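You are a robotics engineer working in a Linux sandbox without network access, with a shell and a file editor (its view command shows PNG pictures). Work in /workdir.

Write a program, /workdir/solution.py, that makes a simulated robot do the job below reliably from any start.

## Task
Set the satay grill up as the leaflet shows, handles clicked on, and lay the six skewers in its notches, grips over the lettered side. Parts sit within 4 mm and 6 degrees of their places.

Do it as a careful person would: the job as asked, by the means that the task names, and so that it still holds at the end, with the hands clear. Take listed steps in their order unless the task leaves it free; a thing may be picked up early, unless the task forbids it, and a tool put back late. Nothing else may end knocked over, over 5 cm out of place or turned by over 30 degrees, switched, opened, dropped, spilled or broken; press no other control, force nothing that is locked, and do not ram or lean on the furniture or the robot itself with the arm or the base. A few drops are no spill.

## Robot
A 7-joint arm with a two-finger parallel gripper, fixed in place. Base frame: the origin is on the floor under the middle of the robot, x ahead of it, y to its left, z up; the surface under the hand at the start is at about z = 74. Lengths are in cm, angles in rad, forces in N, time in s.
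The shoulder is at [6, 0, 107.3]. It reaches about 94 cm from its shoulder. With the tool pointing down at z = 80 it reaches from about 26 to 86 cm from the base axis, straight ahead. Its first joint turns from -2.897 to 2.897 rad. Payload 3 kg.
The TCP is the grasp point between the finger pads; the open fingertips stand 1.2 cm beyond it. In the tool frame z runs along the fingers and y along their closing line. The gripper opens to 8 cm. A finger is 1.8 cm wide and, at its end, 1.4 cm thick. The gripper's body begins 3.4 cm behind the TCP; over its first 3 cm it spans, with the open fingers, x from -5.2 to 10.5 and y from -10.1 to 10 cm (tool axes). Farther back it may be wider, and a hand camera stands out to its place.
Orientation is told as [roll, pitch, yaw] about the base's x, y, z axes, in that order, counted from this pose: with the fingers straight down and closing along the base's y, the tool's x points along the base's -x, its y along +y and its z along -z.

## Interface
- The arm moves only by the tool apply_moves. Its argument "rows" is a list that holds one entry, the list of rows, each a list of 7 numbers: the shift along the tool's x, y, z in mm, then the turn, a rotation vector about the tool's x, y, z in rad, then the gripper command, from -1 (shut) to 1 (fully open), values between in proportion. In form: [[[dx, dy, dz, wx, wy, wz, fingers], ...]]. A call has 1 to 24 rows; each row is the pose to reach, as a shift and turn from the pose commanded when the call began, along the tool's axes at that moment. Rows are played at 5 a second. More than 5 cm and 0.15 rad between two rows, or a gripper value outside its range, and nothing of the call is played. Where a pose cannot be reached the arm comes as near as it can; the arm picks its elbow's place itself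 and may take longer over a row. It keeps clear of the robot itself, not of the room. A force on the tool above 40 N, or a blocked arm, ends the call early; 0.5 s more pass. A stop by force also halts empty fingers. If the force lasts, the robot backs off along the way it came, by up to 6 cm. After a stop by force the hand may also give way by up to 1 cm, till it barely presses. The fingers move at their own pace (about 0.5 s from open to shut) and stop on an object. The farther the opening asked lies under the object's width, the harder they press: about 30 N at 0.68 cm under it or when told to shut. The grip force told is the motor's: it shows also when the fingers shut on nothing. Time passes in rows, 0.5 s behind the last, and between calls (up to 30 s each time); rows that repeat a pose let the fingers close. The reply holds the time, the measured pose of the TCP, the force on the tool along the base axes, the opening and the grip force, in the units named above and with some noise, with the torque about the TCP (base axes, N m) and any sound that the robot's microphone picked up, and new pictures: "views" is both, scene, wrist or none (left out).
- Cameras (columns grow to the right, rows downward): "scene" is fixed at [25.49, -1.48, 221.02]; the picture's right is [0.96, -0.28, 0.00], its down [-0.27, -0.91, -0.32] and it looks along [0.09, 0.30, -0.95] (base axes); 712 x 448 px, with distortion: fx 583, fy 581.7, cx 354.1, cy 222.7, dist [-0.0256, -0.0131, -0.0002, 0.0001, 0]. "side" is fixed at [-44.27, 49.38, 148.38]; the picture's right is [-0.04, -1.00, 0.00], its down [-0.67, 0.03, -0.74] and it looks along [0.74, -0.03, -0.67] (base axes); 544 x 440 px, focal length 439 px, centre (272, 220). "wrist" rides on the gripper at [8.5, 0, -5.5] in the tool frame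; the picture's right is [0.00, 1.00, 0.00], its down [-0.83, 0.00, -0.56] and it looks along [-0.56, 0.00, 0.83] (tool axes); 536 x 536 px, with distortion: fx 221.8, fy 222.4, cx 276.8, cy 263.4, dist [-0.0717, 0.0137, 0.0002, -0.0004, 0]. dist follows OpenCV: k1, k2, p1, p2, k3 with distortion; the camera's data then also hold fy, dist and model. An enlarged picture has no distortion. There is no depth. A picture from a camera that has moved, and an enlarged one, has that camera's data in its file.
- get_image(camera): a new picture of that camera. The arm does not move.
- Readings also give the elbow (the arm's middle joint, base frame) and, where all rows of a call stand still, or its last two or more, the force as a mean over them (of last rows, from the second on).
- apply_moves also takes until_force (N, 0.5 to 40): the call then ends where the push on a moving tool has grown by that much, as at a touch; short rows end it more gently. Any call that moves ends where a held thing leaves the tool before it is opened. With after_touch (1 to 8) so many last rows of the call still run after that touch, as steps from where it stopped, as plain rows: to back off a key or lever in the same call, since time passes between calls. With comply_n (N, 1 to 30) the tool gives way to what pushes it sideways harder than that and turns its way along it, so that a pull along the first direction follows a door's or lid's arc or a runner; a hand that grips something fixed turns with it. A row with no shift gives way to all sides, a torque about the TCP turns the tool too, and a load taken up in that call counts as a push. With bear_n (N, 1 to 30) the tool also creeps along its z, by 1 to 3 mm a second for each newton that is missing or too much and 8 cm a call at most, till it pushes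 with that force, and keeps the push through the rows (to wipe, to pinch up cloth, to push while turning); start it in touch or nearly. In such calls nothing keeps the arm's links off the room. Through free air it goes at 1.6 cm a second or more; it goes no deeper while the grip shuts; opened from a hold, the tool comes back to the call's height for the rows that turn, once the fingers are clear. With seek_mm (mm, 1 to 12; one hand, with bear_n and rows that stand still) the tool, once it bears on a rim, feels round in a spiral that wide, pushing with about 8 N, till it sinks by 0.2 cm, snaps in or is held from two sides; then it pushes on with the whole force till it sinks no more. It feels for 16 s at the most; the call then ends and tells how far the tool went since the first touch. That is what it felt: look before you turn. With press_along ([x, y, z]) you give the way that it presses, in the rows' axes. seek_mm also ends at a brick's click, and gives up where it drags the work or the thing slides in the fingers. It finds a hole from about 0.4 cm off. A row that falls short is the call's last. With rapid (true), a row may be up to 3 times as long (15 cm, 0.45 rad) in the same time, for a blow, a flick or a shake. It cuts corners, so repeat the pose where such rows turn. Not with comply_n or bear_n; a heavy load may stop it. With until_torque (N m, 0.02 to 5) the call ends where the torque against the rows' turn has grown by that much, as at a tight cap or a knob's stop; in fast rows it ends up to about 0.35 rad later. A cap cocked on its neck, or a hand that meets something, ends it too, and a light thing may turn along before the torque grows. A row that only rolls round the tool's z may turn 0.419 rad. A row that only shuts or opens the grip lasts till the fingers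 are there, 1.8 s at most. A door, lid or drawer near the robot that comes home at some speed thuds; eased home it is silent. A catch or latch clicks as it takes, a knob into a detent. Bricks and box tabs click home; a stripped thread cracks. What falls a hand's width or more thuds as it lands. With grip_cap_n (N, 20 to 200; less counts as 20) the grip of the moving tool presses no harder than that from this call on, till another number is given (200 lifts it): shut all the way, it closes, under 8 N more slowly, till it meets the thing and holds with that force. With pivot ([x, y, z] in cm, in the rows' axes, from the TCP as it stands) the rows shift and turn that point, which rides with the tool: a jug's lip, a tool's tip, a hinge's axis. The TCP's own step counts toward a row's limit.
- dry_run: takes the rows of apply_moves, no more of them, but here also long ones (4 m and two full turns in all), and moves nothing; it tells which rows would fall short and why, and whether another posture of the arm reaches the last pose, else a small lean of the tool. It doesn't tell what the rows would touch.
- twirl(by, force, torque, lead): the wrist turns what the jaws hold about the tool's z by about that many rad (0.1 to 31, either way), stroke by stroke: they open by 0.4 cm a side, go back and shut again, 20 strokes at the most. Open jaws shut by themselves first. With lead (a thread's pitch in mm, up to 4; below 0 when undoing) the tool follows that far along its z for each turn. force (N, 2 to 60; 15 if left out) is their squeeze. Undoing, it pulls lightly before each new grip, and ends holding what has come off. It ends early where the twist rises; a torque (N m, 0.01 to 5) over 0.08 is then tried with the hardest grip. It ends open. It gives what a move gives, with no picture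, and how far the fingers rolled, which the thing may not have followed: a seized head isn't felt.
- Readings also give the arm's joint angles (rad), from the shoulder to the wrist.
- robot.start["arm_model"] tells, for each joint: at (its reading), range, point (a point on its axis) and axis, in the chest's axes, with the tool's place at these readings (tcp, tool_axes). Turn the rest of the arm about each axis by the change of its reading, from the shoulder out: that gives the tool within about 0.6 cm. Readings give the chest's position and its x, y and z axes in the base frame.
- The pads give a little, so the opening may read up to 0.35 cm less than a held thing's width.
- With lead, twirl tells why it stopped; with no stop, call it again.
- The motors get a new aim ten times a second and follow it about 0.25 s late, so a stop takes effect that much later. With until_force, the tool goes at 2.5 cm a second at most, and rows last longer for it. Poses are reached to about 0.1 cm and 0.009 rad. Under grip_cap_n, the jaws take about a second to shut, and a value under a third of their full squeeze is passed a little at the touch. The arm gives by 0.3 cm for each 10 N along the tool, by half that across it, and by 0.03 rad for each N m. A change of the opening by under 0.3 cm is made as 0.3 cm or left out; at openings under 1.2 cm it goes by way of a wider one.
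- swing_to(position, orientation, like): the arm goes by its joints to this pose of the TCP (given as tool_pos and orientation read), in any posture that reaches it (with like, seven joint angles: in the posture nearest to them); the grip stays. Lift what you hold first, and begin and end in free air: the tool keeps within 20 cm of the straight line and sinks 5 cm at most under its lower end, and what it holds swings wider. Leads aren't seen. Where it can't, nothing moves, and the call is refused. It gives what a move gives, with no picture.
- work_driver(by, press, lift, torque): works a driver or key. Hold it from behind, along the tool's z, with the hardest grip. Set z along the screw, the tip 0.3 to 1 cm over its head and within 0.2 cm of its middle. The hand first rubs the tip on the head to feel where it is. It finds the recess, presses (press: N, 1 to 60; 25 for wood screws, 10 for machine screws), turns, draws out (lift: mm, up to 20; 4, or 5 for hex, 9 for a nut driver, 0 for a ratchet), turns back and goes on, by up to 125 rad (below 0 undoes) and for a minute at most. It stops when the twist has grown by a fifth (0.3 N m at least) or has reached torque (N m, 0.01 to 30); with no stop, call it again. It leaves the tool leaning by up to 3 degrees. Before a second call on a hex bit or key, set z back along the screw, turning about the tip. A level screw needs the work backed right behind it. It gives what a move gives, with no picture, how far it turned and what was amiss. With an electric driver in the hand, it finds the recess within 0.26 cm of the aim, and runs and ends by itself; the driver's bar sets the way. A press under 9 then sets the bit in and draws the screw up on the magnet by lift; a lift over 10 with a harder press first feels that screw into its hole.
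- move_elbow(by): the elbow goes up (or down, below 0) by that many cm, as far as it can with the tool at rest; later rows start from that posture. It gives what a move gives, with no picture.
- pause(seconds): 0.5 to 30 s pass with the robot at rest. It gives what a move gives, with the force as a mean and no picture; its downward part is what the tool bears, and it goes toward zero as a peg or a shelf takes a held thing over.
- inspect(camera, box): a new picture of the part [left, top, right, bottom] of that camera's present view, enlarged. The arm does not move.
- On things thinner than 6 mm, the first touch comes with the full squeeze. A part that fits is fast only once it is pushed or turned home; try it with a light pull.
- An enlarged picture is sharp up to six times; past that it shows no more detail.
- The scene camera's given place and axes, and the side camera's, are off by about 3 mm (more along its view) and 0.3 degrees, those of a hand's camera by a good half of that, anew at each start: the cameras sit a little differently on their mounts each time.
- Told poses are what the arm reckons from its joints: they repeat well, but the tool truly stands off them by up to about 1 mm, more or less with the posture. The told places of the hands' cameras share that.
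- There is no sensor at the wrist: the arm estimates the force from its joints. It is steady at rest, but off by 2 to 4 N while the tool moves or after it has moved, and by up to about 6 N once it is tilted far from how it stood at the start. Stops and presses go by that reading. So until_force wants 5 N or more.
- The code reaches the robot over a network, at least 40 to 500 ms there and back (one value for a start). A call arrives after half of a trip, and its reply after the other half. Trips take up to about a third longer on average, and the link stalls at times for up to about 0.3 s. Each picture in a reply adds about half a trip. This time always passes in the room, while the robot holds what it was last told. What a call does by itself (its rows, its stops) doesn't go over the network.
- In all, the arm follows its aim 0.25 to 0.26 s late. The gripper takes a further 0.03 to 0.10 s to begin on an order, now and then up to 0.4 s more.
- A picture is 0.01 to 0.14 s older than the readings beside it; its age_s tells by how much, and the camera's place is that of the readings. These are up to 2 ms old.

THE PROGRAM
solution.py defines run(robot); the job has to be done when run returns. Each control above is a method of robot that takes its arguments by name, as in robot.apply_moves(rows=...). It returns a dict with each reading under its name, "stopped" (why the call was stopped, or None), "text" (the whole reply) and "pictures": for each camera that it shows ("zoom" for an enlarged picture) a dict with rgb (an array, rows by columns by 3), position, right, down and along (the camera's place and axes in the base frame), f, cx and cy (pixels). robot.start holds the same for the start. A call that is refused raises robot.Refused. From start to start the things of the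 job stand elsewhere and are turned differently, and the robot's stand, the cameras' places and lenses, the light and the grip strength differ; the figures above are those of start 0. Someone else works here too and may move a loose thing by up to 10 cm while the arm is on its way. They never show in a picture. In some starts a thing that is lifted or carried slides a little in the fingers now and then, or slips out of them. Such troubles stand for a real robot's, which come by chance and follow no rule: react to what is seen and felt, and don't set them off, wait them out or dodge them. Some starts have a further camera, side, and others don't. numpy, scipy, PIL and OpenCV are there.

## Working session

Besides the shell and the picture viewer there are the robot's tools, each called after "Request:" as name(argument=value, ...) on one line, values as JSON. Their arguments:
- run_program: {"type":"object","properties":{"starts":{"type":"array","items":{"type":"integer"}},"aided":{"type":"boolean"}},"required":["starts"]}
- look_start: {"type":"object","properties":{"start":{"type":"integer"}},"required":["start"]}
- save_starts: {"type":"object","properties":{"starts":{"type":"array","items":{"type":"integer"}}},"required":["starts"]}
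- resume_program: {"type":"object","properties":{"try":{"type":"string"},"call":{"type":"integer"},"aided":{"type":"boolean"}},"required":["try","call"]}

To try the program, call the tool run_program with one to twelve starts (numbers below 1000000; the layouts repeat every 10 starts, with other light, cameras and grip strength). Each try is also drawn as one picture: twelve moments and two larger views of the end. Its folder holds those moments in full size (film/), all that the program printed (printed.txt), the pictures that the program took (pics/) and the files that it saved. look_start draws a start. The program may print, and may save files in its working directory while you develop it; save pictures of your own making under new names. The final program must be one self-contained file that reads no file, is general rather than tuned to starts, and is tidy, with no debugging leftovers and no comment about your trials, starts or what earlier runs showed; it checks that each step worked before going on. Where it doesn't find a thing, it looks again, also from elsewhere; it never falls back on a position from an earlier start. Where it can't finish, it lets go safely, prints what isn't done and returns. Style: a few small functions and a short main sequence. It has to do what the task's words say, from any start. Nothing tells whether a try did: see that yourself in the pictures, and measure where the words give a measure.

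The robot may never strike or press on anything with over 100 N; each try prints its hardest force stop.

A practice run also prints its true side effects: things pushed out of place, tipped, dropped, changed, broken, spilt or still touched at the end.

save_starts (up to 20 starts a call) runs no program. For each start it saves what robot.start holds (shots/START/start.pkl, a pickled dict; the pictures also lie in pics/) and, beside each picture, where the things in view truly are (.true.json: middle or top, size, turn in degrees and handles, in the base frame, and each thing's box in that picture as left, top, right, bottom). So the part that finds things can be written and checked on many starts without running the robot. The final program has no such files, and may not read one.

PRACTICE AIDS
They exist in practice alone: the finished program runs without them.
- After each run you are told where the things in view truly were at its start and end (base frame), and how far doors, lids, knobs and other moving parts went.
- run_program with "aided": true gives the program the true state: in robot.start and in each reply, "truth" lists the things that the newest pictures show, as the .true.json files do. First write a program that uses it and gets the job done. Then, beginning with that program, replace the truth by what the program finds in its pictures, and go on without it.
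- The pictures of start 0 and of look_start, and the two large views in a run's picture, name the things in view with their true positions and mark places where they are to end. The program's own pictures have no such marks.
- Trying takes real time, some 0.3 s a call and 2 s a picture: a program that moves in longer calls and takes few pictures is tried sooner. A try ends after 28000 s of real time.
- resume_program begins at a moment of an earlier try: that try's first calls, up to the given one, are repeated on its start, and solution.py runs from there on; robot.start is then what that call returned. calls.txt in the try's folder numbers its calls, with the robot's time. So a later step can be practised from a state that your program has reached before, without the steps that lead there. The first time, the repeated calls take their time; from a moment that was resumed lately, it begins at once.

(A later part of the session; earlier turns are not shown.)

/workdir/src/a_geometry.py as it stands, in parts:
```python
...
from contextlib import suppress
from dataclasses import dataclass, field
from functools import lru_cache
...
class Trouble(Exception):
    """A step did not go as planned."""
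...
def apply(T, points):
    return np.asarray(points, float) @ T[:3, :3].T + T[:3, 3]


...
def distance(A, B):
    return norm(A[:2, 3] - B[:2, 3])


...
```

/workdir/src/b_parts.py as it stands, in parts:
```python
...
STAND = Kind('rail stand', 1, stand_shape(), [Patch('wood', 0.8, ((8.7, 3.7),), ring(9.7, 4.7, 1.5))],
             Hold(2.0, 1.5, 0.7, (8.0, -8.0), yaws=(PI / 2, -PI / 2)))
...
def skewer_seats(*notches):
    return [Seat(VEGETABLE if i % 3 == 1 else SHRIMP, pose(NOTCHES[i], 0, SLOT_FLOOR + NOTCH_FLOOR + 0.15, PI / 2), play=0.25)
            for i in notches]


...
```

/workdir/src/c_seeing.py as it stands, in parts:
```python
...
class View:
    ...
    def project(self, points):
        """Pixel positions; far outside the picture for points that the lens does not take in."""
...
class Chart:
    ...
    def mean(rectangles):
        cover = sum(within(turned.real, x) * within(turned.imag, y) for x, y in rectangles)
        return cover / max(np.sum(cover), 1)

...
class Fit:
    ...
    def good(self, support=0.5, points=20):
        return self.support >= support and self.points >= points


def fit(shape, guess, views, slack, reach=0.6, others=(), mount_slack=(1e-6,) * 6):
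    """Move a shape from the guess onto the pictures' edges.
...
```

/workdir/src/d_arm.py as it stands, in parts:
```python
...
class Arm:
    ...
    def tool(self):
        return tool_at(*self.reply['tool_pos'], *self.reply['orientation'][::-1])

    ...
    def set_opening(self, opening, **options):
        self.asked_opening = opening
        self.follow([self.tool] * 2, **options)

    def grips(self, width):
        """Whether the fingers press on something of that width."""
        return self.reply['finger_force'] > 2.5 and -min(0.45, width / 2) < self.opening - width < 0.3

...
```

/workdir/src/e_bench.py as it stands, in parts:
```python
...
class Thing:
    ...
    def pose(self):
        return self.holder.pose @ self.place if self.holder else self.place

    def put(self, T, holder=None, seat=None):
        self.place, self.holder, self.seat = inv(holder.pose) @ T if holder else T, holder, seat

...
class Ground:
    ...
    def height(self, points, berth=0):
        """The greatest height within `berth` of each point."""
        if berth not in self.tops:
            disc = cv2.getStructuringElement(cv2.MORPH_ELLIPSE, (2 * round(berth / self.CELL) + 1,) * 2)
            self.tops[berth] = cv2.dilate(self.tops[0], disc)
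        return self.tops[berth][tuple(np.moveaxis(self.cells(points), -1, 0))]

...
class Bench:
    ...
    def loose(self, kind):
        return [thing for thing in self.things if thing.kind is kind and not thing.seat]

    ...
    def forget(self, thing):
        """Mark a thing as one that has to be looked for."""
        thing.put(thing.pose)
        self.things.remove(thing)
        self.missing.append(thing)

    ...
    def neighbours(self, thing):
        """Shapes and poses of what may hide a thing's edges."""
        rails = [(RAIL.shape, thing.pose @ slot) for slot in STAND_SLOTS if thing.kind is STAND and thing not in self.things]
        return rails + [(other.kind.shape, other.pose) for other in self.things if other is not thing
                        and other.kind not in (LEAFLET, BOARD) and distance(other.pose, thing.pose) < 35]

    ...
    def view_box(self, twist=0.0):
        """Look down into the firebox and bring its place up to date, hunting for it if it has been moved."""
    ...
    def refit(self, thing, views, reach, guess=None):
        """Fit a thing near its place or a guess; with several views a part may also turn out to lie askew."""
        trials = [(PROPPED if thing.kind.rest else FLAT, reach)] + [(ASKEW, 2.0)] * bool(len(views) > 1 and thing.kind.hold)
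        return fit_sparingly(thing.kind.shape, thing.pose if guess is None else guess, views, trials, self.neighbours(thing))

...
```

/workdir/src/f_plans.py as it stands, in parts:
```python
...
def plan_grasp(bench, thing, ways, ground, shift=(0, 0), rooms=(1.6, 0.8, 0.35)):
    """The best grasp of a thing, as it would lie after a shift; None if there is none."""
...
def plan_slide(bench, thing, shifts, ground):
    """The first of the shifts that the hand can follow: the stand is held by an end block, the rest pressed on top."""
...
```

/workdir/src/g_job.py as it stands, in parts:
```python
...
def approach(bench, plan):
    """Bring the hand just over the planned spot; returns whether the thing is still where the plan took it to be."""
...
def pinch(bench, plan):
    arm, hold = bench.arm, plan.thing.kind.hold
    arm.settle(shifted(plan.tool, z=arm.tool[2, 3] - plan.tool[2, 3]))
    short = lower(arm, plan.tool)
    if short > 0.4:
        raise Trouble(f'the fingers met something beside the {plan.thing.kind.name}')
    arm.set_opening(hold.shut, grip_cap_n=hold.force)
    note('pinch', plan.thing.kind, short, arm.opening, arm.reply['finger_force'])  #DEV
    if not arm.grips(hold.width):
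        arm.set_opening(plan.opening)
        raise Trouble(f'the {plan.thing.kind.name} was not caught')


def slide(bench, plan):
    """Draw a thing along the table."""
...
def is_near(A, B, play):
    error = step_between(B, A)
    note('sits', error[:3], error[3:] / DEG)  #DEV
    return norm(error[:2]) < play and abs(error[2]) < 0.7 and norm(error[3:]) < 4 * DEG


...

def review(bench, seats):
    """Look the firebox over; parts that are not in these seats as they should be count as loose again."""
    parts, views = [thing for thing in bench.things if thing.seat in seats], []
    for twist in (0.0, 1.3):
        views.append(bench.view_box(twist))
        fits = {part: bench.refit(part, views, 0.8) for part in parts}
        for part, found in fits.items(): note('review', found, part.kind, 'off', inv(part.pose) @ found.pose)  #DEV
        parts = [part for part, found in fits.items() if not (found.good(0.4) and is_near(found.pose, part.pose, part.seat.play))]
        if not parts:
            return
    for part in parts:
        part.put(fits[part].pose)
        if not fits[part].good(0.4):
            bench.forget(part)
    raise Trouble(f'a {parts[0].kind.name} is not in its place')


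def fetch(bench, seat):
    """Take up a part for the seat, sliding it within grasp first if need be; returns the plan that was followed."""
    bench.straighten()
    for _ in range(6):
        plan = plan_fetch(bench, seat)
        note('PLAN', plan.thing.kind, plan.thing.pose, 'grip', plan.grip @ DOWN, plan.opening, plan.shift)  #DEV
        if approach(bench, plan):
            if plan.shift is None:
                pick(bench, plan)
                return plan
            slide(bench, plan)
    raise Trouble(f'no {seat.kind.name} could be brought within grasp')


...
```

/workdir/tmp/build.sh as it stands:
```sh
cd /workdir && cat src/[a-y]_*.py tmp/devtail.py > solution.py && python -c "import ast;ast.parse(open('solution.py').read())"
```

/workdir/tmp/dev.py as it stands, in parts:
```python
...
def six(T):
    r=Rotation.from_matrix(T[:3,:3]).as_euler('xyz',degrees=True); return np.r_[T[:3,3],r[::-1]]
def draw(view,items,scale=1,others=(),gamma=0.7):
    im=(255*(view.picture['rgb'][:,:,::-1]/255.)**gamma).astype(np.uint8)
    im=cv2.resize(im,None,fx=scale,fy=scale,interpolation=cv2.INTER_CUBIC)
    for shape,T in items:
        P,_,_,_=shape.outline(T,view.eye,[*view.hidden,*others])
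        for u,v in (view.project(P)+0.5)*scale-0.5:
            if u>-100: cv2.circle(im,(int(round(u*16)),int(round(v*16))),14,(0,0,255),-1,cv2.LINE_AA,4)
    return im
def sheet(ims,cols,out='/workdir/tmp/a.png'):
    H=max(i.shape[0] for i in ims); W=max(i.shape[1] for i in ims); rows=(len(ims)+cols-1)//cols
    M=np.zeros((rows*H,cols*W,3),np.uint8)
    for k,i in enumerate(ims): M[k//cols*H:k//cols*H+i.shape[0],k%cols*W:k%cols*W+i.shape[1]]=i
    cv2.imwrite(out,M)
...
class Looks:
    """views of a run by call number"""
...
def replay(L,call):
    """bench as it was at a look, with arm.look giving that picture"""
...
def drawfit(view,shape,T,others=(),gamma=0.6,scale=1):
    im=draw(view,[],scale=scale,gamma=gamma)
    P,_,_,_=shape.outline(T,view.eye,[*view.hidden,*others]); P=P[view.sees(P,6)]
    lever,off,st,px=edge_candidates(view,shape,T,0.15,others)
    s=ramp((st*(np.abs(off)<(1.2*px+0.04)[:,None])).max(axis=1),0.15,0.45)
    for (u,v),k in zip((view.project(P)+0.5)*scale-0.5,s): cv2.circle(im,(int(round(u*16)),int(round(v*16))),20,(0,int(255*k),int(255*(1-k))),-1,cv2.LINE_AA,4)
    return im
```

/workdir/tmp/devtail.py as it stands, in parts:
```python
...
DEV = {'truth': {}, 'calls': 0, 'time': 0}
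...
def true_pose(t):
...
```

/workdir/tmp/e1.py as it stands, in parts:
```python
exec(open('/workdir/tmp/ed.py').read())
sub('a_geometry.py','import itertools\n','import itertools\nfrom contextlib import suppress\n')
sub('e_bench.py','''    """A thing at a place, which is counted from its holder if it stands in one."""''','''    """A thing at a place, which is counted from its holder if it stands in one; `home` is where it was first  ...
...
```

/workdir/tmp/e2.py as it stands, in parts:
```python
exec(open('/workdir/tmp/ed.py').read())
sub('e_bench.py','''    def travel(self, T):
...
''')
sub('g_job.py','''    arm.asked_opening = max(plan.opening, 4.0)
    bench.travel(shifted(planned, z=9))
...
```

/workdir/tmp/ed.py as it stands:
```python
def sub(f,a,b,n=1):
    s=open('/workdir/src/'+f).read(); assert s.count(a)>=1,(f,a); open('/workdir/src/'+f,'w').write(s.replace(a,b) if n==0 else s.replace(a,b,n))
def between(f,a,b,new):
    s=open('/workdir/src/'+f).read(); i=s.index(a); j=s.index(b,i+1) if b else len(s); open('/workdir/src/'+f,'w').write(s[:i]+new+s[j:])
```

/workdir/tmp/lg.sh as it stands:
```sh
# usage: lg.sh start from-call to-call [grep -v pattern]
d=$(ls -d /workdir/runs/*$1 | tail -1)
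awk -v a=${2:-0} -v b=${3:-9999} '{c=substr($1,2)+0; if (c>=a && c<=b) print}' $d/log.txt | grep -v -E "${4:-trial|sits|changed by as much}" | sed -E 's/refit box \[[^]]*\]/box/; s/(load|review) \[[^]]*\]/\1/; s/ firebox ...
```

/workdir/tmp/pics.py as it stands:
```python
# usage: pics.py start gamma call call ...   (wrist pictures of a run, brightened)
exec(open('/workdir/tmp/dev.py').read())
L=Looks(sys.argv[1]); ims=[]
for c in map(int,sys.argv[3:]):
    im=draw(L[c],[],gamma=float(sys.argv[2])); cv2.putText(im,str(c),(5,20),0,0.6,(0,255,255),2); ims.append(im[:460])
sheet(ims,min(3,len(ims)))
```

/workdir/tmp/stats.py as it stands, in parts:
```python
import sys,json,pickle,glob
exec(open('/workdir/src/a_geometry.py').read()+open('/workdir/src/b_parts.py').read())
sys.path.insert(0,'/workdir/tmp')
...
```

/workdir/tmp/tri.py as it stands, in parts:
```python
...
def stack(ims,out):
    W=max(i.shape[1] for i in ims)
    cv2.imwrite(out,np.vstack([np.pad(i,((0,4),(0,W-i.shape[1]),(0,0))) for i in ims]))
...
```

```bash
cd /workdir; W=250 sh tmp/lg.sh 027_start72 505 545 "trial|sits|finds"; echo; W=200 sh tmp/lg.sh 027_start75 118 135 "trial|sits|finds|changed"
```

```text
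[509] box s=0.98 n=114 err=[0. 0. 0. -0.3]
[509] review s=0.95 n=85 err=[-0.1 0.1 0.2 -0.4] shrimp skewer off [-0.13 0.04 0.05 -0.08 -0.27 0.01]
[509] review s=0.96 n=86 err=[-0.1 0. 0.2 -0.4] shrimp skewer off [-0.02 0.02 0.07 -0.02 -0.18 -0.01]
[509] review s=0.94 n=84 err=[-0.1 0. 0.2 -0.5] shrimp skewer off [-0.05 0.04 0.07 -0.11 0.03 0.]
[509] review s=0.97 n=85 err=[-0.1 0.1 0.2 -0.4] vegetable skewer off [0.02 0.04 0.06 -0.02 -0.08 0.01]
[509] review s=0.94 n=85 err=[0. 0. 0.2 -0.2] vegetable skewer off [0.01 -0.01 0.06 0.1 0.07 0.]
[509] PLAN shrimp skewer [59.79 -7.38 74.94 -51.86 0. 0.01] grip [-11. 0. 1.78 0. 0. 0.] 0.000 [-2.39 6.58]
[512] locate [59.82 -7.34 75.03 -51.56 0.1 0.01] s=1.00 n=91 err=[0.1 0. -0.1 0.4] tilt=22 shrimp skewer
[514] locate [59.74 -7.23 75.15 -51.6 0.49 0.02] s=0.97 n=82 err=[-0.1 0. 0. 0.4] tilt=22 shrimp skewer
[516] reply stopped in row 11: the force on the tool passed its limit at 40 N (the readings are from after the stop) at [52.93 1.35 77.04 128.32 -0.11 179.89] off [-0.02 -0.01 -0.81 -0. -0.01 0.] F [-0.4, -1.7, 0.2]
[519] PLAN shrimp skewer [57.33 -0.64 75.15 -51.6 0.49 0.02] grip [-11. 0. 0.65 0. 0. 0.] 3.000 None
[522] locate [58.69 -7.94 74.76 -54.82 -0.12 -0.01] s=0.92 n=85 err=[-0.1 0. 0.1 0.2] shrimp skewer
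[522] PLAN shrimp skewer [58.69 -7.94 74.76 -54.82 -0.12 -0.01] grip [-11. 0. 1.78 0. 0. 0.] 0.000 [-5.14 6.13]
[524] locate [58.71 -7.94 74.77 -54.81 -0.17 -0.01] s=1.00 n=91 err=[-0.1 0. 0.1 0.2] shrimp skewer
[526] locate [58.74 -7.98 74.78 -54.8 -0.31 -0.01] s=0.99 n=80 err=[0. 0. 0.1 0.2] shrimp skewer
[528] reply stopped in row 11: the force on the tool passed its limit at 40 N (the readings are from after the stop) at [52.42 0.96 76.56 125.17 0.11 -179.89] off [-0.07 -0.01 -0.86 0. 0. 0.] F [-0.8, -1.3, -0.6]
[531] PLAN shrimp skewer [53.68 -1.8 74.78 -54.8 -0.31 -0.01] grip [-11. 0. 0.65 0. 0. 0.] 3.000 None
[534] locate [53.88 -1.96 74.78 -54.58 -0.22 -0.01] s=0.97 n=90 err=[-0.1 0.1 0.1 0.4] shrimp skewer
[536] locate [53.9 -1.99 74.81 -54.57 -0.41 -0.01] s=0.98 n=64 err=[0. 0.1 0.1 0.4] shrimp skewer
[542] pinch shrimp skewer 0.030 1.310 10.800
[545] load s=0.61 n=44 err=[0.1 0.1 0.2 0.5] shrimp skewer moved [0.02 0.04 0. 0.15 0.04 0.]
[545] box s=0.82 n=66 err=[-0.1 0.1 0. -0.3]

[120] box s=0.98 n=252 err=[-0.1 0. 0. 0.]
[120] review s=0.89 n=143 err=[0. 0. 0. 0.] log off [0.04 -0.02 0. -0.02 -0.01 -0.01]
[120] PLAN log [51.25 59.71 73.99 48.86 0.01 0.] grip [3.3 0. 2.4 0. 0. 0.] 5.500 None
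[123] locate [51.26 59.7 74. 48.68 0.01 -0.01] s=0.86 n=158 err=[0. 0. 0. -0.3] log
[125] locate [42.75 61.85 74.02 -28.25 -0.01 0.] s=0.10 n=102 err=[-2.3 -0.3 0. -72.2] log
[125] TROUBLE the log is not where it was
[132] seen [44.17 63.71 74. 44.26 0.07 0.01] s=0.94 n=364 err=[0. 0. 0. 0.3] log
[132] PLAN log [44.17 63.71 74. 44.26 0.07 0.01] grip [0. 0. 2.4 180. 0. 0.] 5.500 None
[135] locate [44.18 63.65 73.99 44.35 0.06 0.] s=0.92 n=179 err=[0. 0. 0. 0.3] log
```

```bash
cd /workdir; W=200 sh tmp/lg.sh 027_start71 312 360 "trial|finds|changed"; cat tmp/chain.py
```

```text
[313] pinch vegetable skewer -0.045 1.330 10.800
[316] load s=0.57 n=41 err=[-0.2 0. 0.8 -0.4] tilt=5 vegetable skewer moved [-0.01 0.03 0. -0.21 0.01 0.]
[316] box s=0.97 n=34 err=[0. 0.2 0. -0.5]
[318] load s=0.54 n=39 err=[-0.3 0.1 0.7 -0.5] tilt=5 vegetable skewer moved [-0.02 -0.03 0. -0.03 0. 0.]
[318] box s=0.94 n=38 err=[0. 0.2 0. -0.5]
[323] load s=0.55 n=36 err=[-0.4 0. 0. -0.7] tilt=1 vegetable skewer moved [-0.04 0. 0. -0.07 0.09 0.]
[323] box s=0.90 n=21 err=[0. 0.2 0. -0.4]
[323] lowered 0.039
[323] sits [-0.02 -0.02 0.04] [-0.29 0.1 -0.26]
[329] box s=1.00 n=132 err=[0. 0. 0. -0.5]
[329] review s=0.94 n=87 err=[0. 0. 0.1 -0.2] vegetable skewer off [0.47 -0.08 0.05 0.28 0.09 0.]
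[329] sits [0.47 -0.08 0.05] [0. 0.09 0.28]
[331] box s=0.65 n=154 err=[0.1 0.1 0. -0.6]
[331] review s=0.93 n=173 err=[0. 0. 0. -0.2] vegetable skewer off [0.4 -0.02 0.03 0.46 0.29 0.]
[331] sits [0.4 -0.02 0.03] [0. 0.29 0.46]
[331] TROUBLE a vegetable skewer is not in its place
[331] PLAN vegetable skewer [51.48 38.58 85.05 42.85 0.29 0.01] grip [-11. 0. 0.65 0. 0. 0.] 3.000 None
[334] locate [51.47 38.57 85.08 42.85 0.23 0.01] s=0.91 n=87 err=[0. 0. 0.1 -0.2] vegetable skewer
[336] locate [51.43 38.51 85.14 42.89 0.32 0.01] s=0.88 n=79 err=[0. 0. 0.1 -0.1] vegetable skewer
[339] pinch vegetable skewer -0.050 1.330 11.700
[342] load s=0.74 n=44 err=[0. 0. 0. 0.6] vegetable skewer moved [-0.01 -0.03 0. 0.3 -0.04 0.]
[342] box s=0.84 n=153 err=[0.1 0.2 0. -0.7]
[344] load s=0.83 n=46 err=[-0.1 0. 0.1 0.3] vegetable skewer moved [-0.05 0.02 0. -0.25 -0.11 0.]
[344] box s=0.85 n=144 err=[0. 0.2 -0.1 -0.8]
[349] load s=0.82 n=44 err=[0. 0. 0.1 -0.1] tilt=1 vegetable skewer moved [0.02 -0.02 0. -0.11 0.03 0.]
[349] box s=0.82 n=116 err=[0. 0.2 -0.1 -0.8]
[349] lowered 0.065
[349] sits [0.01 -0.06 0.13] [0.12 -0.29 -0.36]
[354] box s=0.99 n=134 err=[0. 0. 0. -0.6]
[354] review s=0.96 n=82 err=[0. 0. 0. -0.1] vegetable skewer off [0.26 -0.07 0.04 -0.56 -0.25 0.]
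[354] sits [0.26 -0.07 0.04] [0. -0.25 -0.56]
[356] box s=0.67 n=152 err=[0. 0.1 0. -0.7]
[356] review s=0.94 n=167 err=[0.1 0. 0.1 0.] vegetable skewer off [0.19 -0.02 0.07 -0.37 0.16 0.]
[356] sits [0.19 -0.02 0.07] [0. 0.16 -0.37]
[356] PLAN shrimp skewer [66.02 -5.42 74.79 -38.28 0.1 0.01] grip [-12.6 0. 0.65 0. 0. 0.] 2.200 None
[360] locate [66. -5.49 74.94 -38.48 -0.24 0.01] s=0.99 n=89 err=[0. 0. -0.2 -0.5] tilt=21 shrimp skewer
# error chain per placing: usage chain.py kind runs...
exec(open('/workdir/tmp/dev.py').read())
rows=[]
for d in sorted(sum((glob.glob(f'/workdir/runs/{p}*') for p in sys.argv[2:]),[])):
    R=[json.loads(l) for l in open(d+'/looks.txt')]; TR=dict(json.loads(l) for l in open(d+'/truths.txt'))
    for i,r in enumerate(R[:-1]):
        st=r[6]
        if not st or st['held'] is None or R[i+1][6]['held'] is not None: continue
        n=st['things'][st['held']][0]
        if sys.argv[1] not in n: continue
        nx=R[i+1][6]; 
        if st['held']>=len(nx['things']) or nx['things'][st['held']][2]!=0 or nx['things'][st['held']][0]!=n: continue
        kind=KINDS[n]; B=np.array(st['things'][0][1]); G=B@np.array(nx['things'][st['held']][1]); tool=np.array(r[3]); W=tool@inv(np.array(st['grip']))
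        def tp(c,k,near):
            tt=[T for t in TR.get(c,[]) for kk,T in [true_pose(t)] if kk is k]
            if not tt: return None
            T=min(tt,key=lambda T:distance(T,near))
            return T
        j=i
        while R[j][6]['held'] is not None: j-=1
        first=R[j+1]; g0=np.array(first[6]['grip']); W0=np.array(first[3])@inv(g0)
        P=R[j][6]['things'][st['held']]; P=np.array(P[1]) if P[2] is None else np.array(R[j][6]['things'][P[2]][1])@np.array(P[1])
        def rel(A,T): return np.full(2,np.nan) if T is None or distance(A,T)>2 else (inv(A)@T)[:2,3]
        Bt=tp(r[0],FIREBOX,B)
        eb=np.full(2,np.nan) if Bt is None else G[:3,:3].T[:2]@(Bt[:3,3]-B[:3,3])
        row=np.r_[rel(P,tp(R[j][0],kind,P)),rel(W0,tp(first[0],kind,W0)),rel(W,tp(r[0],kind,W)),(inv(G)@W)[:2,3],rel(G,tp(R[i+1][0],kind,G)),eb]
        rows.append(row)
        if np.nanmax(np.abs(row[8:10]-row[10:12]),initial=0)>float(os.environ.get('TH',0.22)): print(d[-7:],r[0],n[:4],'grip',six(np.array(st['grip'])@DOWN)[[0,2,3,4]],row.round(2))
rows=np.array(rows); print('truth-est: table xy | hand first xy | hand last xy | est-goal xy | final-goal xy | box xy'); print(len(rows),np.nanmean(rows,0)); print('  ',np.nanstd(rows,0))
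```

```bash
cd /workdir; TH=0.25 python tmp/chain.py skewer 027 | cut -c1-170; cat tmp/rev.py | head -30
```

```text
start71 323 vege grip [ -10.98    0.62 -179.76    0.01] [ 0.1   0.02  0.17 -0.    0.36  0.01  0.04 -0.05  0.34 -0.12 -0.15 -0.03]
start73 478 shri grip [-10.99   0.68  -0.1    0.08] [ 0.15  0.06 -0.01  0.07 -0.03  0.05  0.03 -0.01  0.    0.05 -0.3  -0.02]
start76 346 shri grip [-12.48   0.69  -0.44   0.31] [ 0.01 -0.07  0.37  0.01  0.52 -0.06  0.04 -0.06  0.56 -0.12  0.05  0.02]
start76 432 vege grip [ -11.01    0.73 -179.75  -15.  ] [ 0.34 -0.02  0.55 -0.01  0.56 -0.05  0.03  0.02  0.59 -0.03  0.14 -0.02]
start76 455 vege grip [-10.96   0.62  -0.12   0.12] [ 0.21 -0.    0.29 -0.06  0.33 -0.05 -0.05  0.01  0.28 -0.08  0.03 -0.11]
start78 409 vege grip [ -11.04    0.82 -179.63  -15.04] [ 0.41  0.06  0.72 -0.07  0.67 -0.11 -0.02  0.02  0.64 -0.08  0.12 -0.13]
truth-est: table xy | hand first xy | hand last xy | est-goal xy | final-goal xy | box xy
70 [ 0.01  0.01  0.04 -0.01  0.04 -0.01 -0.    0.    0.03 -0.02 -0.06 -0.02]
   [0.1  0.07 0.16 0.07 0.16 0.07 0.04 0.05 0.16 0.08 0.1  0.05]
import re,glob,sys,numpy as np
np.set_printoptions(precision=2,suppress=True,linewidth=150)
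R={}
for f in sorted(sum((glob.glob(f'/workdir/runs/{p}*/log.txt') for p in sys.argv[1:]),[])):
    for l in open(f):
        m=re.search(r'refit box .*s=([\d.]+) n=(\d+) err=\[([^\]]*)\]',l)
        if m: box=np.array(m.group(3).split(),float); bs=(float(m.group(1)),int(m.group(2)))
        m=re.search(r'review \[.*s=([\d.]+) n=(\d+) err=\[([^\]]*)\].* (\w+) off \[([^\]]*)\]',l)
        if m: R.setdefault(m.group(4),[]).append(np.r_[np.array(m.group(3).split(),float)[:2],np.array(m.group(5).split(),float)[[0,1,3]],np.abs(box[:2]),float(m.group(1))])
for k,v in R.items():
    v=np.array(v); print(k,len(v),'err xy, off xy yaw, |box err|, s'); print('  mean',v.mean(0),'\n  std ',v.std(0),'\n  max ',np.abs(v).max(0),'min s',v[:,-1].min())
```

```bash
cd /workdir; cat > tmp/t28.py <<'E'
exec(open('/workdir/tmp/dev.py').read())
ims=[]
for a in sys.argv[1:]:
    n,c=a.split(':'); L=Looks('027_start'+n); i=L.calls.index(int(c))
    for k in (i-3,i-2,i):
        c=L.calls[k]; b,v=replay(L,c); nx=L.rows[k+1][6]
        if b.held: th=b.held; T=v.tool@inv(np.array(nx['grip'])) if nx['grip'] else v.tool@inv(b.grip)
        else: j=nx['held']; th=b.things[j]; T=v.tool@pose()@inv(v.tool)@np.array(L.rows[k+1][6]['things'][j][1])
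        im=drawfit(v,th.kind.shape,T,b.neighbours(th),scale=2,gamma=0.6)
        u,w=(v.project(apply(T,[-11.5,0,0]))*2).astype(int); w=np.clip(w,250,820)
        ims.append(im[w-250:w+250,u-100:u+100])
sheet(ims,6)
E
python tmp/t28.py 78:409 76:432 76:346 71:323
```

```text
(no output)
```

View /workdir/tmp/a.png

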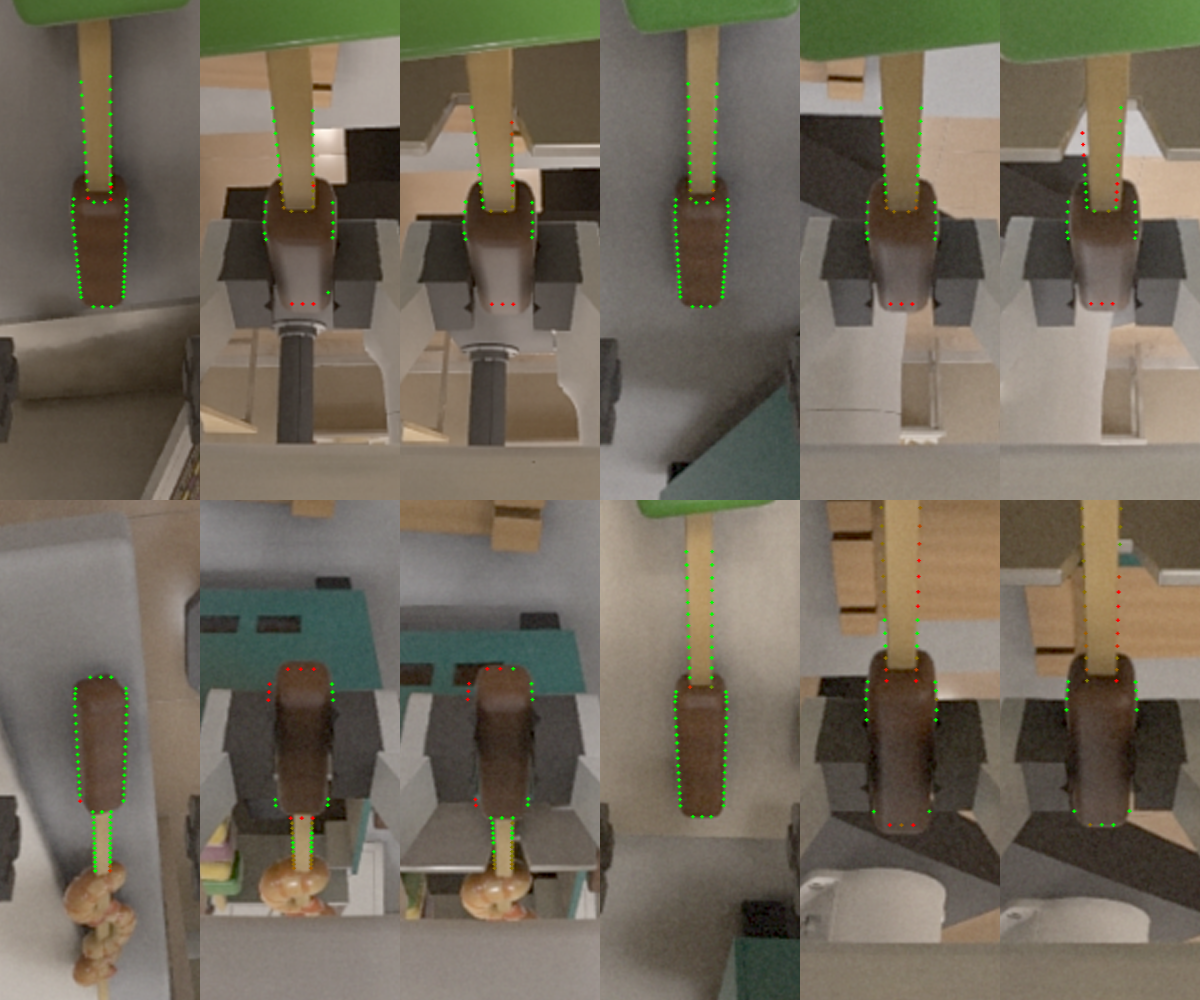

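```bash
cd /workdir; cat > tmp/t29.py <<'E'
exec(open('/workdir/tmp/dev.py').read())
note=lambda *a: None
rows=[]
for d in sorted(glob.glob('/workdir/runs/027_start7*')):
    L=Looks(d.split('/')[-1])
    for i,r in enumerate(L.rows[:-1]):
        st,nx=r[6],L.rows[i+1][6]
        if not st or st['held'] is not None or nx['held'] is None or sys.argv[1] not in nx['things'][nx['held']][0]: continue
        b,v=replay(L,r[0]); th=b.things[nx['held']]; v0=L[L.calls[i-1]]
        tt=[(T,t) for t in L.truths[r[0]] for k,T in [true_pose(t)] if k is th.kind]
        if not tt: continue
        T,t=min(tt,key=lambda p:distance(p[0],th.pose))
        c=pose(-2.4) if th.kind.rest else pose()
        e=lambda P: (inv(T@c)@P@c)[:3,3]
        one=b.refit(th,[v],1.0); first=th.pose.copy(); th.put(one.pose,th.holder)
        two=b.refit(th,[v0,v],0.5)
        free=fit(th.kind.shape,th.pose,[v0,v],[0.5,0.5,0.3,0.005,0.03,0.05],0.5,b.neighbours(th))
        rows.append(np.r_[e(first),e(one.pose),e(two.pose),e(free.pose)])
        if np.abs(rows[-1][::3]).max()>0.22: print(d[-2:],r[0],t['tilt'],rows[-1].round(2))
rows=np.array(rows); print(len(rows),'first one two free'); print(rows.mean(0)); print(rows.std(0))
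E
python tmp/t29.py skewer
```

```text
71 307 0 [-0.1   0.01 -0.05 -0.37  0.06 -0.09 -0.24  0.03 -0.08 -0.25  0.03 -0.1 ]
71 362 21 [ 0.02  0.02 -0.17 -0.24 -0.01  0.01 -0.23  0.01  0.14 -0.29  0.01  0.26]
74 314 29 [-0.14 -0.11 -0.1  -0.39 -0.09  0.09 -0.44 -0.1   0.22 -0.47 -0.1   0.34]
76 332 23 [-0.01  0.07  0.03 -0.24  0.11  0.18 -0.3   0.08  0.29 -0.34  0.08  0.36]
76 357 0 [-0.13  0.04  0.07 -0.12  0.08  0.15 -0.22  0.06  0.23 -0.24  0.06  0.26]
76 416 0 [-0.34 -0.01  0.01 -0.65 -0.07 -0.02 -0.41 -0.04  0.03 -0.43 -0.04  0.08]
76 444 0 [-0.2   0.02  0.22 -0.26  0.04  0.23 -0.23  0.03  0.22 -0.22  0.03  0.21]
78 395 0 [-0.41 -0.06 -0.1  -0.69 -0.02 -0.11 -0.41 -0.04 -0.06 -0.43 -0.05 -0.03]
78 421 0 [-0.11  0.05  0.12 -0.25  0.06  0.18 -0.18  0.06  0.19 -0.19  0.06  0.22]
64 first one two free
[-0.01 -0.    0.03 -0.02 -0.01  0.05 -0.04 -0.    0.08 -0.05 -0.    0.1 ]
[0.11 0.07 0.11 0.17 0.07 0.1  0.13 0.07 0.1  0.13 0.07 0.11]
```

```bash
cd /workdir; cat > tmp/t30.py <<'E'
exec(open('/workdir/tmp/dev.py').read())
ims=[]
for a in sys.argv[1:]:
    n,c=a.split(':'); L=Looks('027_start'+n); i=L.calls.index(int(c))
    for k in (i-1,i):
        b,v=replay(L,L.calls[k]); th=b.things[L.rows[i+1][6]['held']]
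        T,t=min([(T,t) for t in L.truths[L.calls[k]] for kk,T in [true_pose(t)] if kk is th.kind],key=lambda p:distance(p[0],th.pose))
        f=b.refit(th,[v],1.0); print(six(inv(T)@th.pose),six(inv(T)@f.pose),t['centre'],t['size'], 'eye',apply(inv(T),v.eye))
        im=drawfit(v,th.kind.shape,T,b.neighbours(th),scale=3,gamma=0.6)
        u,w=(v.project(apply(T,[-9,0,0]))*3).astype(int); w=np.clip(w,400,1200)
        ims.append(im[w-400:w+400,u-130:u+130])
sheet(ims,6)
E
python tmp/t30.py 78:395 76:416 71:307 | grep -v trial
```

```text
[-0.24 -0.07 -0.06  0.01  0.24  0.  ] [-0.41 -0.06 -0.09  0.04 -0.25  0.  ] [77.6, -10.4, 74.8] [2.8, 23.2, 1.7] eye [-1.5  -0.42 13.04]
[-0.41 -0.06 -0.09  0.04 -0.25  0.  ] [-0.69 -0.02 -0.09  0.07 -0.41 -0.01] [77.6, -10.4, 74.8] [2.8, 23.2, 1.7] eye [-1.75 -0.33  7.45]
[ 0.08 -0.32  0.04  1.63  0.15 -0.01] [-0.34  0.01  0.02  0.68 -0.35  0.  ] [71.3, 33.2, 74.8] [2.8, 23.2, 1.7] eye [-1.22 -0.44 13.24]
[-0.34  0.01  0.02  0.68 -0.35  0.  ] [-0.65 -0.05  0.01  0.47 -0.6   0.  ] [71.3, 33.2, 74.8] [2.8, 23.2, 1.7] eye [-1.67 -0.03  7.66]
[-0.04  0.04 -0.01 -0.47  0.3  -0.01] [-0.1  -0.02 -0.04 -0.6  -0.13 -0.01] [86.1, 15.3, 75.6] [2.8, 23.2, 1.7] eye [-2.6  -0.05 15.12]
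[-0.1  -0.02 -0.04 -0.6  -0.13 -0.01] [-0.37  0.04 -0.07 -0.42 -0.43 -0.01] [86.1, 15.3, 75.6] [2.8, 23.2, 1.7] eye [-2.83 -0.09  9.44]
```

View /workdir/tmp/a.png

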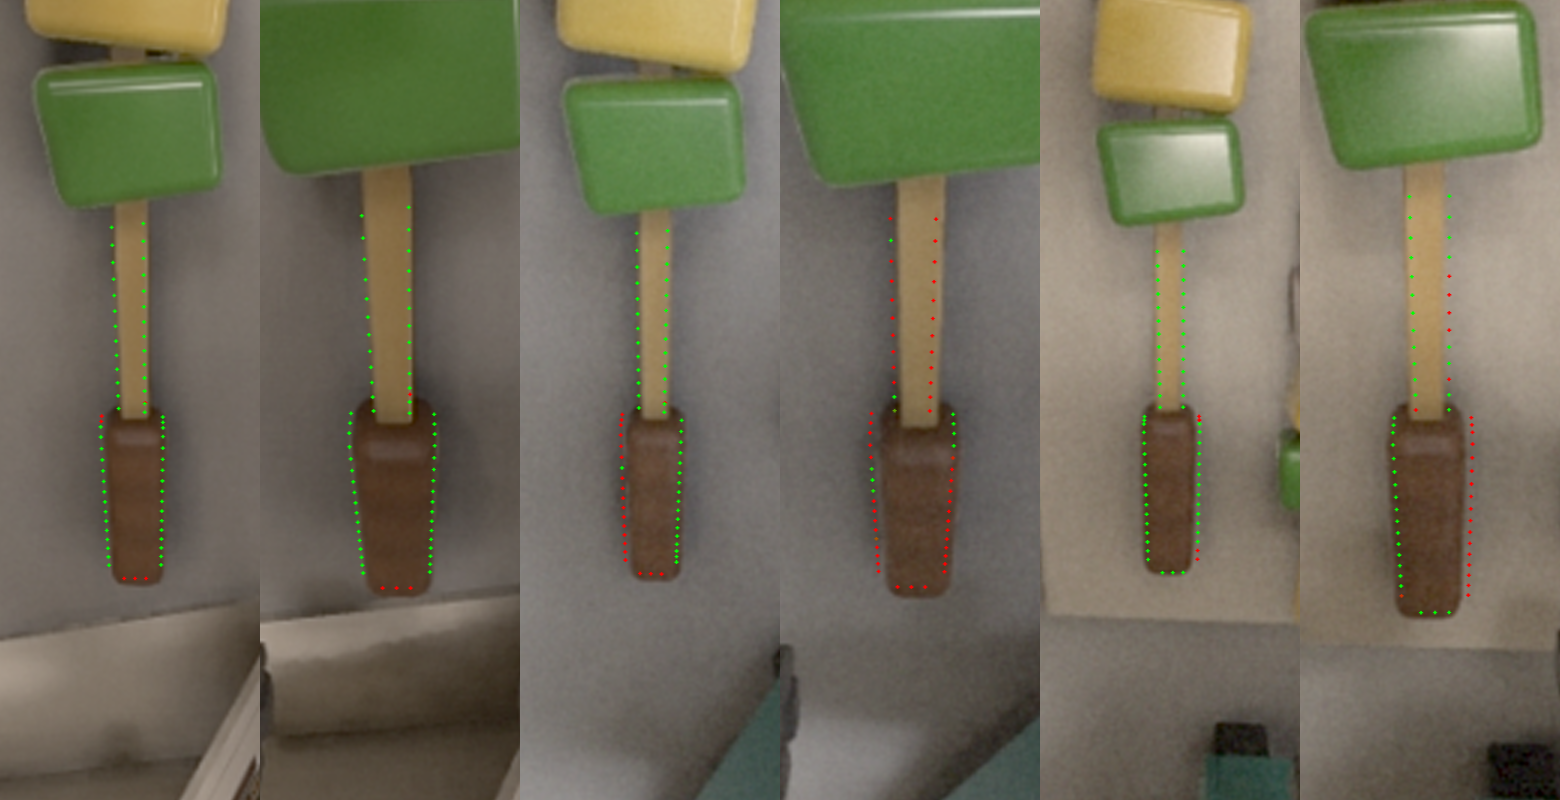

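```bash
cd /workdir; python tmp/rev.py 027; W=200 sh tmp/lg.sh 027_start48 284 317 "trial|sits|changed"; python tmp/pics.py 027_start48 0.7 297 299 301
```

```text
grate 12 err xy, off xy yaw, |box err|, s
  mean [-0.02  0.03 -0.    0.01 -0.03  0.04  0.05  0.79] 
  std  [0.08 0.06 0.06 0.06 0.19 0.05 0.05 0.04] 
  max  [0.2  0.1  0.11 0.1  0.3  0.1  0.1  0.85] min s 0.72
log 120 err xy, off xy yaw, |box err|, s
  mean [-0.   -0.   -0.01  0.   -0.03  0.03  0.05  0.87] 
  std  [0.09 0.05 0.06 0.06 0.62 0.04 0.06 0.08] 
  max  [0.2  0.1  0.15 0.13 2.32 0.1  0.2  0.98] min s 0.59
rail 34 err xy, off xy yaw, |box err|, s
  mean [ 0.02  0.05  0.04 -0.03 -0.02  0.03  0.06  0.85] 
  std  [0.04 0.22 0.11 0.18 0.12 0.04 0.06 0.12] 
  max  [0.1  0.4  0.2  0.37 0.27 0.1  0.2  0.98] min s 0.56
skewer 253 err xy, off xy yaw, |box err|, s
  mean [-0.04  0.03  0.07 -0.01 -0.17  0.03  0.06  0.94] 
  std  [0.09 0.06 0.12 0.06 0.26 0.05 0.07 0.04] 
  max  [0.2  0.2  0.59 0.13 1.03 0.1  0.2  0.99] min s 0.71
[286] locate [40.27 36.48 74.13 82.83 0.01 -0.01] s=0.99 n=167 rail stand
[286] locate [42.44 36.17 74.63 82.74 0.01 0.01] s=0.96 n=392 err=[0. 0. 0.1 -0.3] rail
[288] locate [40.23 36.49 74.13 82.87 -0.08 -0.09] s=1.00 n=140 rail stand
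[288] locate [42.41 36.15 74.63 82.7 -0.07 -0.06] s=0.97 n=393 err=[0. 0. 0.1 -0.3] rail
[291] pinch rail -0.052 0.280 25.400
[293] reply stopped in row 5: the held thing left the tool at [49.2 32.57 88.08 -96.58 0.4 -179.89] off [-16.27 18.2 1.73 0. -0.01 0.05] F [-0.8, -1.5, -0.3]
[293] TROUBLE the arm was stopped on its way (stopped in row 5: the held thing left the tool)
[300] finds rail []
[300] RUMMAGED [48.74 33.4 70.94 82.99 -0.03 -13.82] s=0.64 n=1281 err=[0.1 2.7 -1.4 0.] tilt=90 rail
[307] finds rail []
[317] finds rail []
[317] TROUBLE no rail was foundTraceback (most recent call last):
  File "/workdir/tmp/pics.py", line 5, in <module>
    im=draw(L[c],[],gamma=float(sys.argv[2])); cv2.putText(im,str(c),(5,20),0,0.6,(0,255,255),2); ims.append(im[:460])
            ~^^^
  File "<string>", line 89, in __getitem__
ValueError: 297 is not in list
```

```bash
cd /workdir; cut -c1-20 runs/027_start48/looks.txt | awk -F'[[,]' '$2>285 && $2<320 {printf "%s%s ", $2,$3}'; python - <<'E'
exec(open('/workdir/tmp/dev.py').read())
L=Looks('027_start48'); cs=[c for c in L.calls if 293<c<=300]
sheet([draw(L[c],[],gamma=0.7)[:460] for c in cs],3)
E
```

```text
286 "wrist" 288 "wrist" 296 "wrist" 298 "wrist" 300 "wrist" 303 "wrist" 304 "scene" 306 "wrist" 307 "scene" 310 "wrist" 311 "scene" 313 "wrist" 314 "scene" 316 "wrist" 317 "scene" 
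```

View /workdir/tmp/a.png

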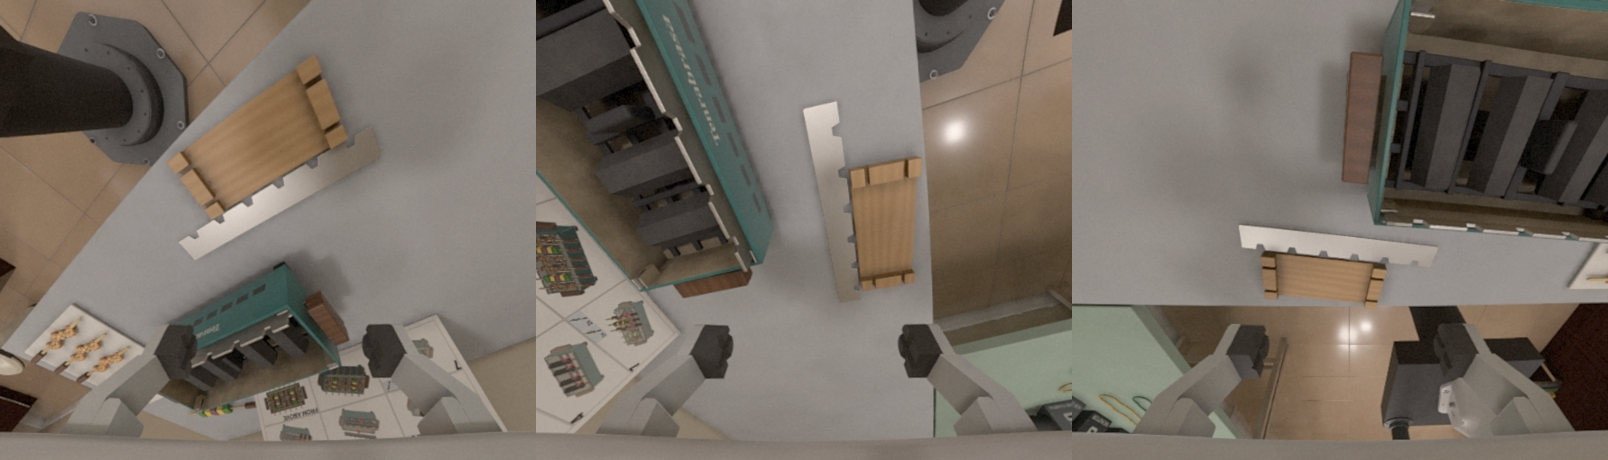

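```bash
cd /workdir; cat > tmp/e3.py <<'E'
exec(open('/workdir/tmp/ed.py').read())
between('g_job.py','def review(bench, seats):','def fetch(bench, seat):','''def strays(bench, seats):
    """Look the firebox over; returns the parts that are not in these seats as they should be, with their fits."""
    parts, views = [thing for thing in bench.things if thing.seat in seats], []
    for twist in (0.0, 1.3):
        views.append(bench.view_box(twist))
        fits = {part: bench.refit(part, views, 0.8) for part in parts}
        for part, found in fits.items(): note('review', found, part.kind, 'off', inv(part.pose) @ found.pose)  #DEV
        parts = [part for part, found in fits.items() if not (found.good(0.4) and is_near(found.pose, part.pose, part.seat.play))]
        if not parts:
            break
    return [(part, fits[part]) for part in parts]


def nudge(bench, part, goal):
    """Shift a part a little where it lies; returns whether that could be done."""
    shift, ground = (goal - part.pose)[:2, 3], bench.ground(part)
    plan = plan_grasp(bench, part, [(grip, None) for grip in grips(part.kind)], ground) or plan_slide(bench, part, [shift], ground)
    note('NUDGE', part.kind, shift, plan and plan.opening)  #DEV
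    if plan and approach(bench, plan):
        slide(bench, replace(plan, shift=shift))
        return True
    return False


def review(bench, seats):
    """Nudge the parts that lie a little off their seats; one that is further off counts as loose again."""
    for _ in range(4):
        if not (wrong := strays(bench, seats)):
            return
        part, found = wrong[0]
        goal, seat = part.pose, part.seat
        part.put(found.pose)
        if not found.good(0.4):
            bench.forget(part)
            break
        if not (is_near(found.pose, goal, 1.2) and nudge(bench, part, goal)):
            break
        part.put(goal, bench.box, seat)
    raise Trouble(f'a {part.kind.name} is not in its place')


''')
sub('a_geometry.py','dataclass, field','dataclass, field, replace')
sub('b_parts.py','play=0.25)','play=0.2)')
sub('g_job.py','''    arm.set_opening(hold.shut, grip_cap_n=hold.force)
''','''    arm.set_opening(hold.shut, grip_cap_n=hold.force)
    if arm.reply['stopped']:
        arm.set_opening(hold.shut)
''') if False else None
E
python tmp/e3.py; sh tmp/build.sh
cat > tmp/t31.py <<'E'
exec(open('/workdir/tmp/dev.py').read())
ims=[]
for s in range(70,80):
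    L=Looks(f'027_start{s}')
    c=[L.rows[i-1][0] for i,r in enumerate(L.rows) if r[6] and r[6]['held'] is not None and r[6]['things'][r[6]['held']][0]=='rail' and L.rows[i-1][6]['held'] is None][-1]
    b,v=replay(L,c); g=b.ground(); stand=b.loose(STAND)[0]; B=b.box.pose
    X,Y=np.meshgrid(np.arange(-55,45,0.25),np.arange(35,-35,-0.25)); sgn=1 if apply(inv(B),[0,0,0])[1]<0 else -1
    P=apply(B,np.stack([X*sgn,Y*sgn,0*X],-1)); h=g.height(P)-74
    im=cv2.applyColorMap((np.clip(h/12,0,1)**0.5*255).astype(np.uint8),cv2.COLORMAP_VIRIDIS)
    sc=[L[c] for c in L.calls if L.rows[L.calls.index(c)][1]=='scene'][0]
    rgb=cv2.remap(sc.picture['rgb'][:,:,::-1].copy(),sc.project(P).astype(np.float32),None,cv2.INTER_LINEAR)
    ims.append(np.where((h>0.3)[...,None],im,rgb))
sheet(ims,4)
E
python tmp/t31.py
```

```text
(no output)
```

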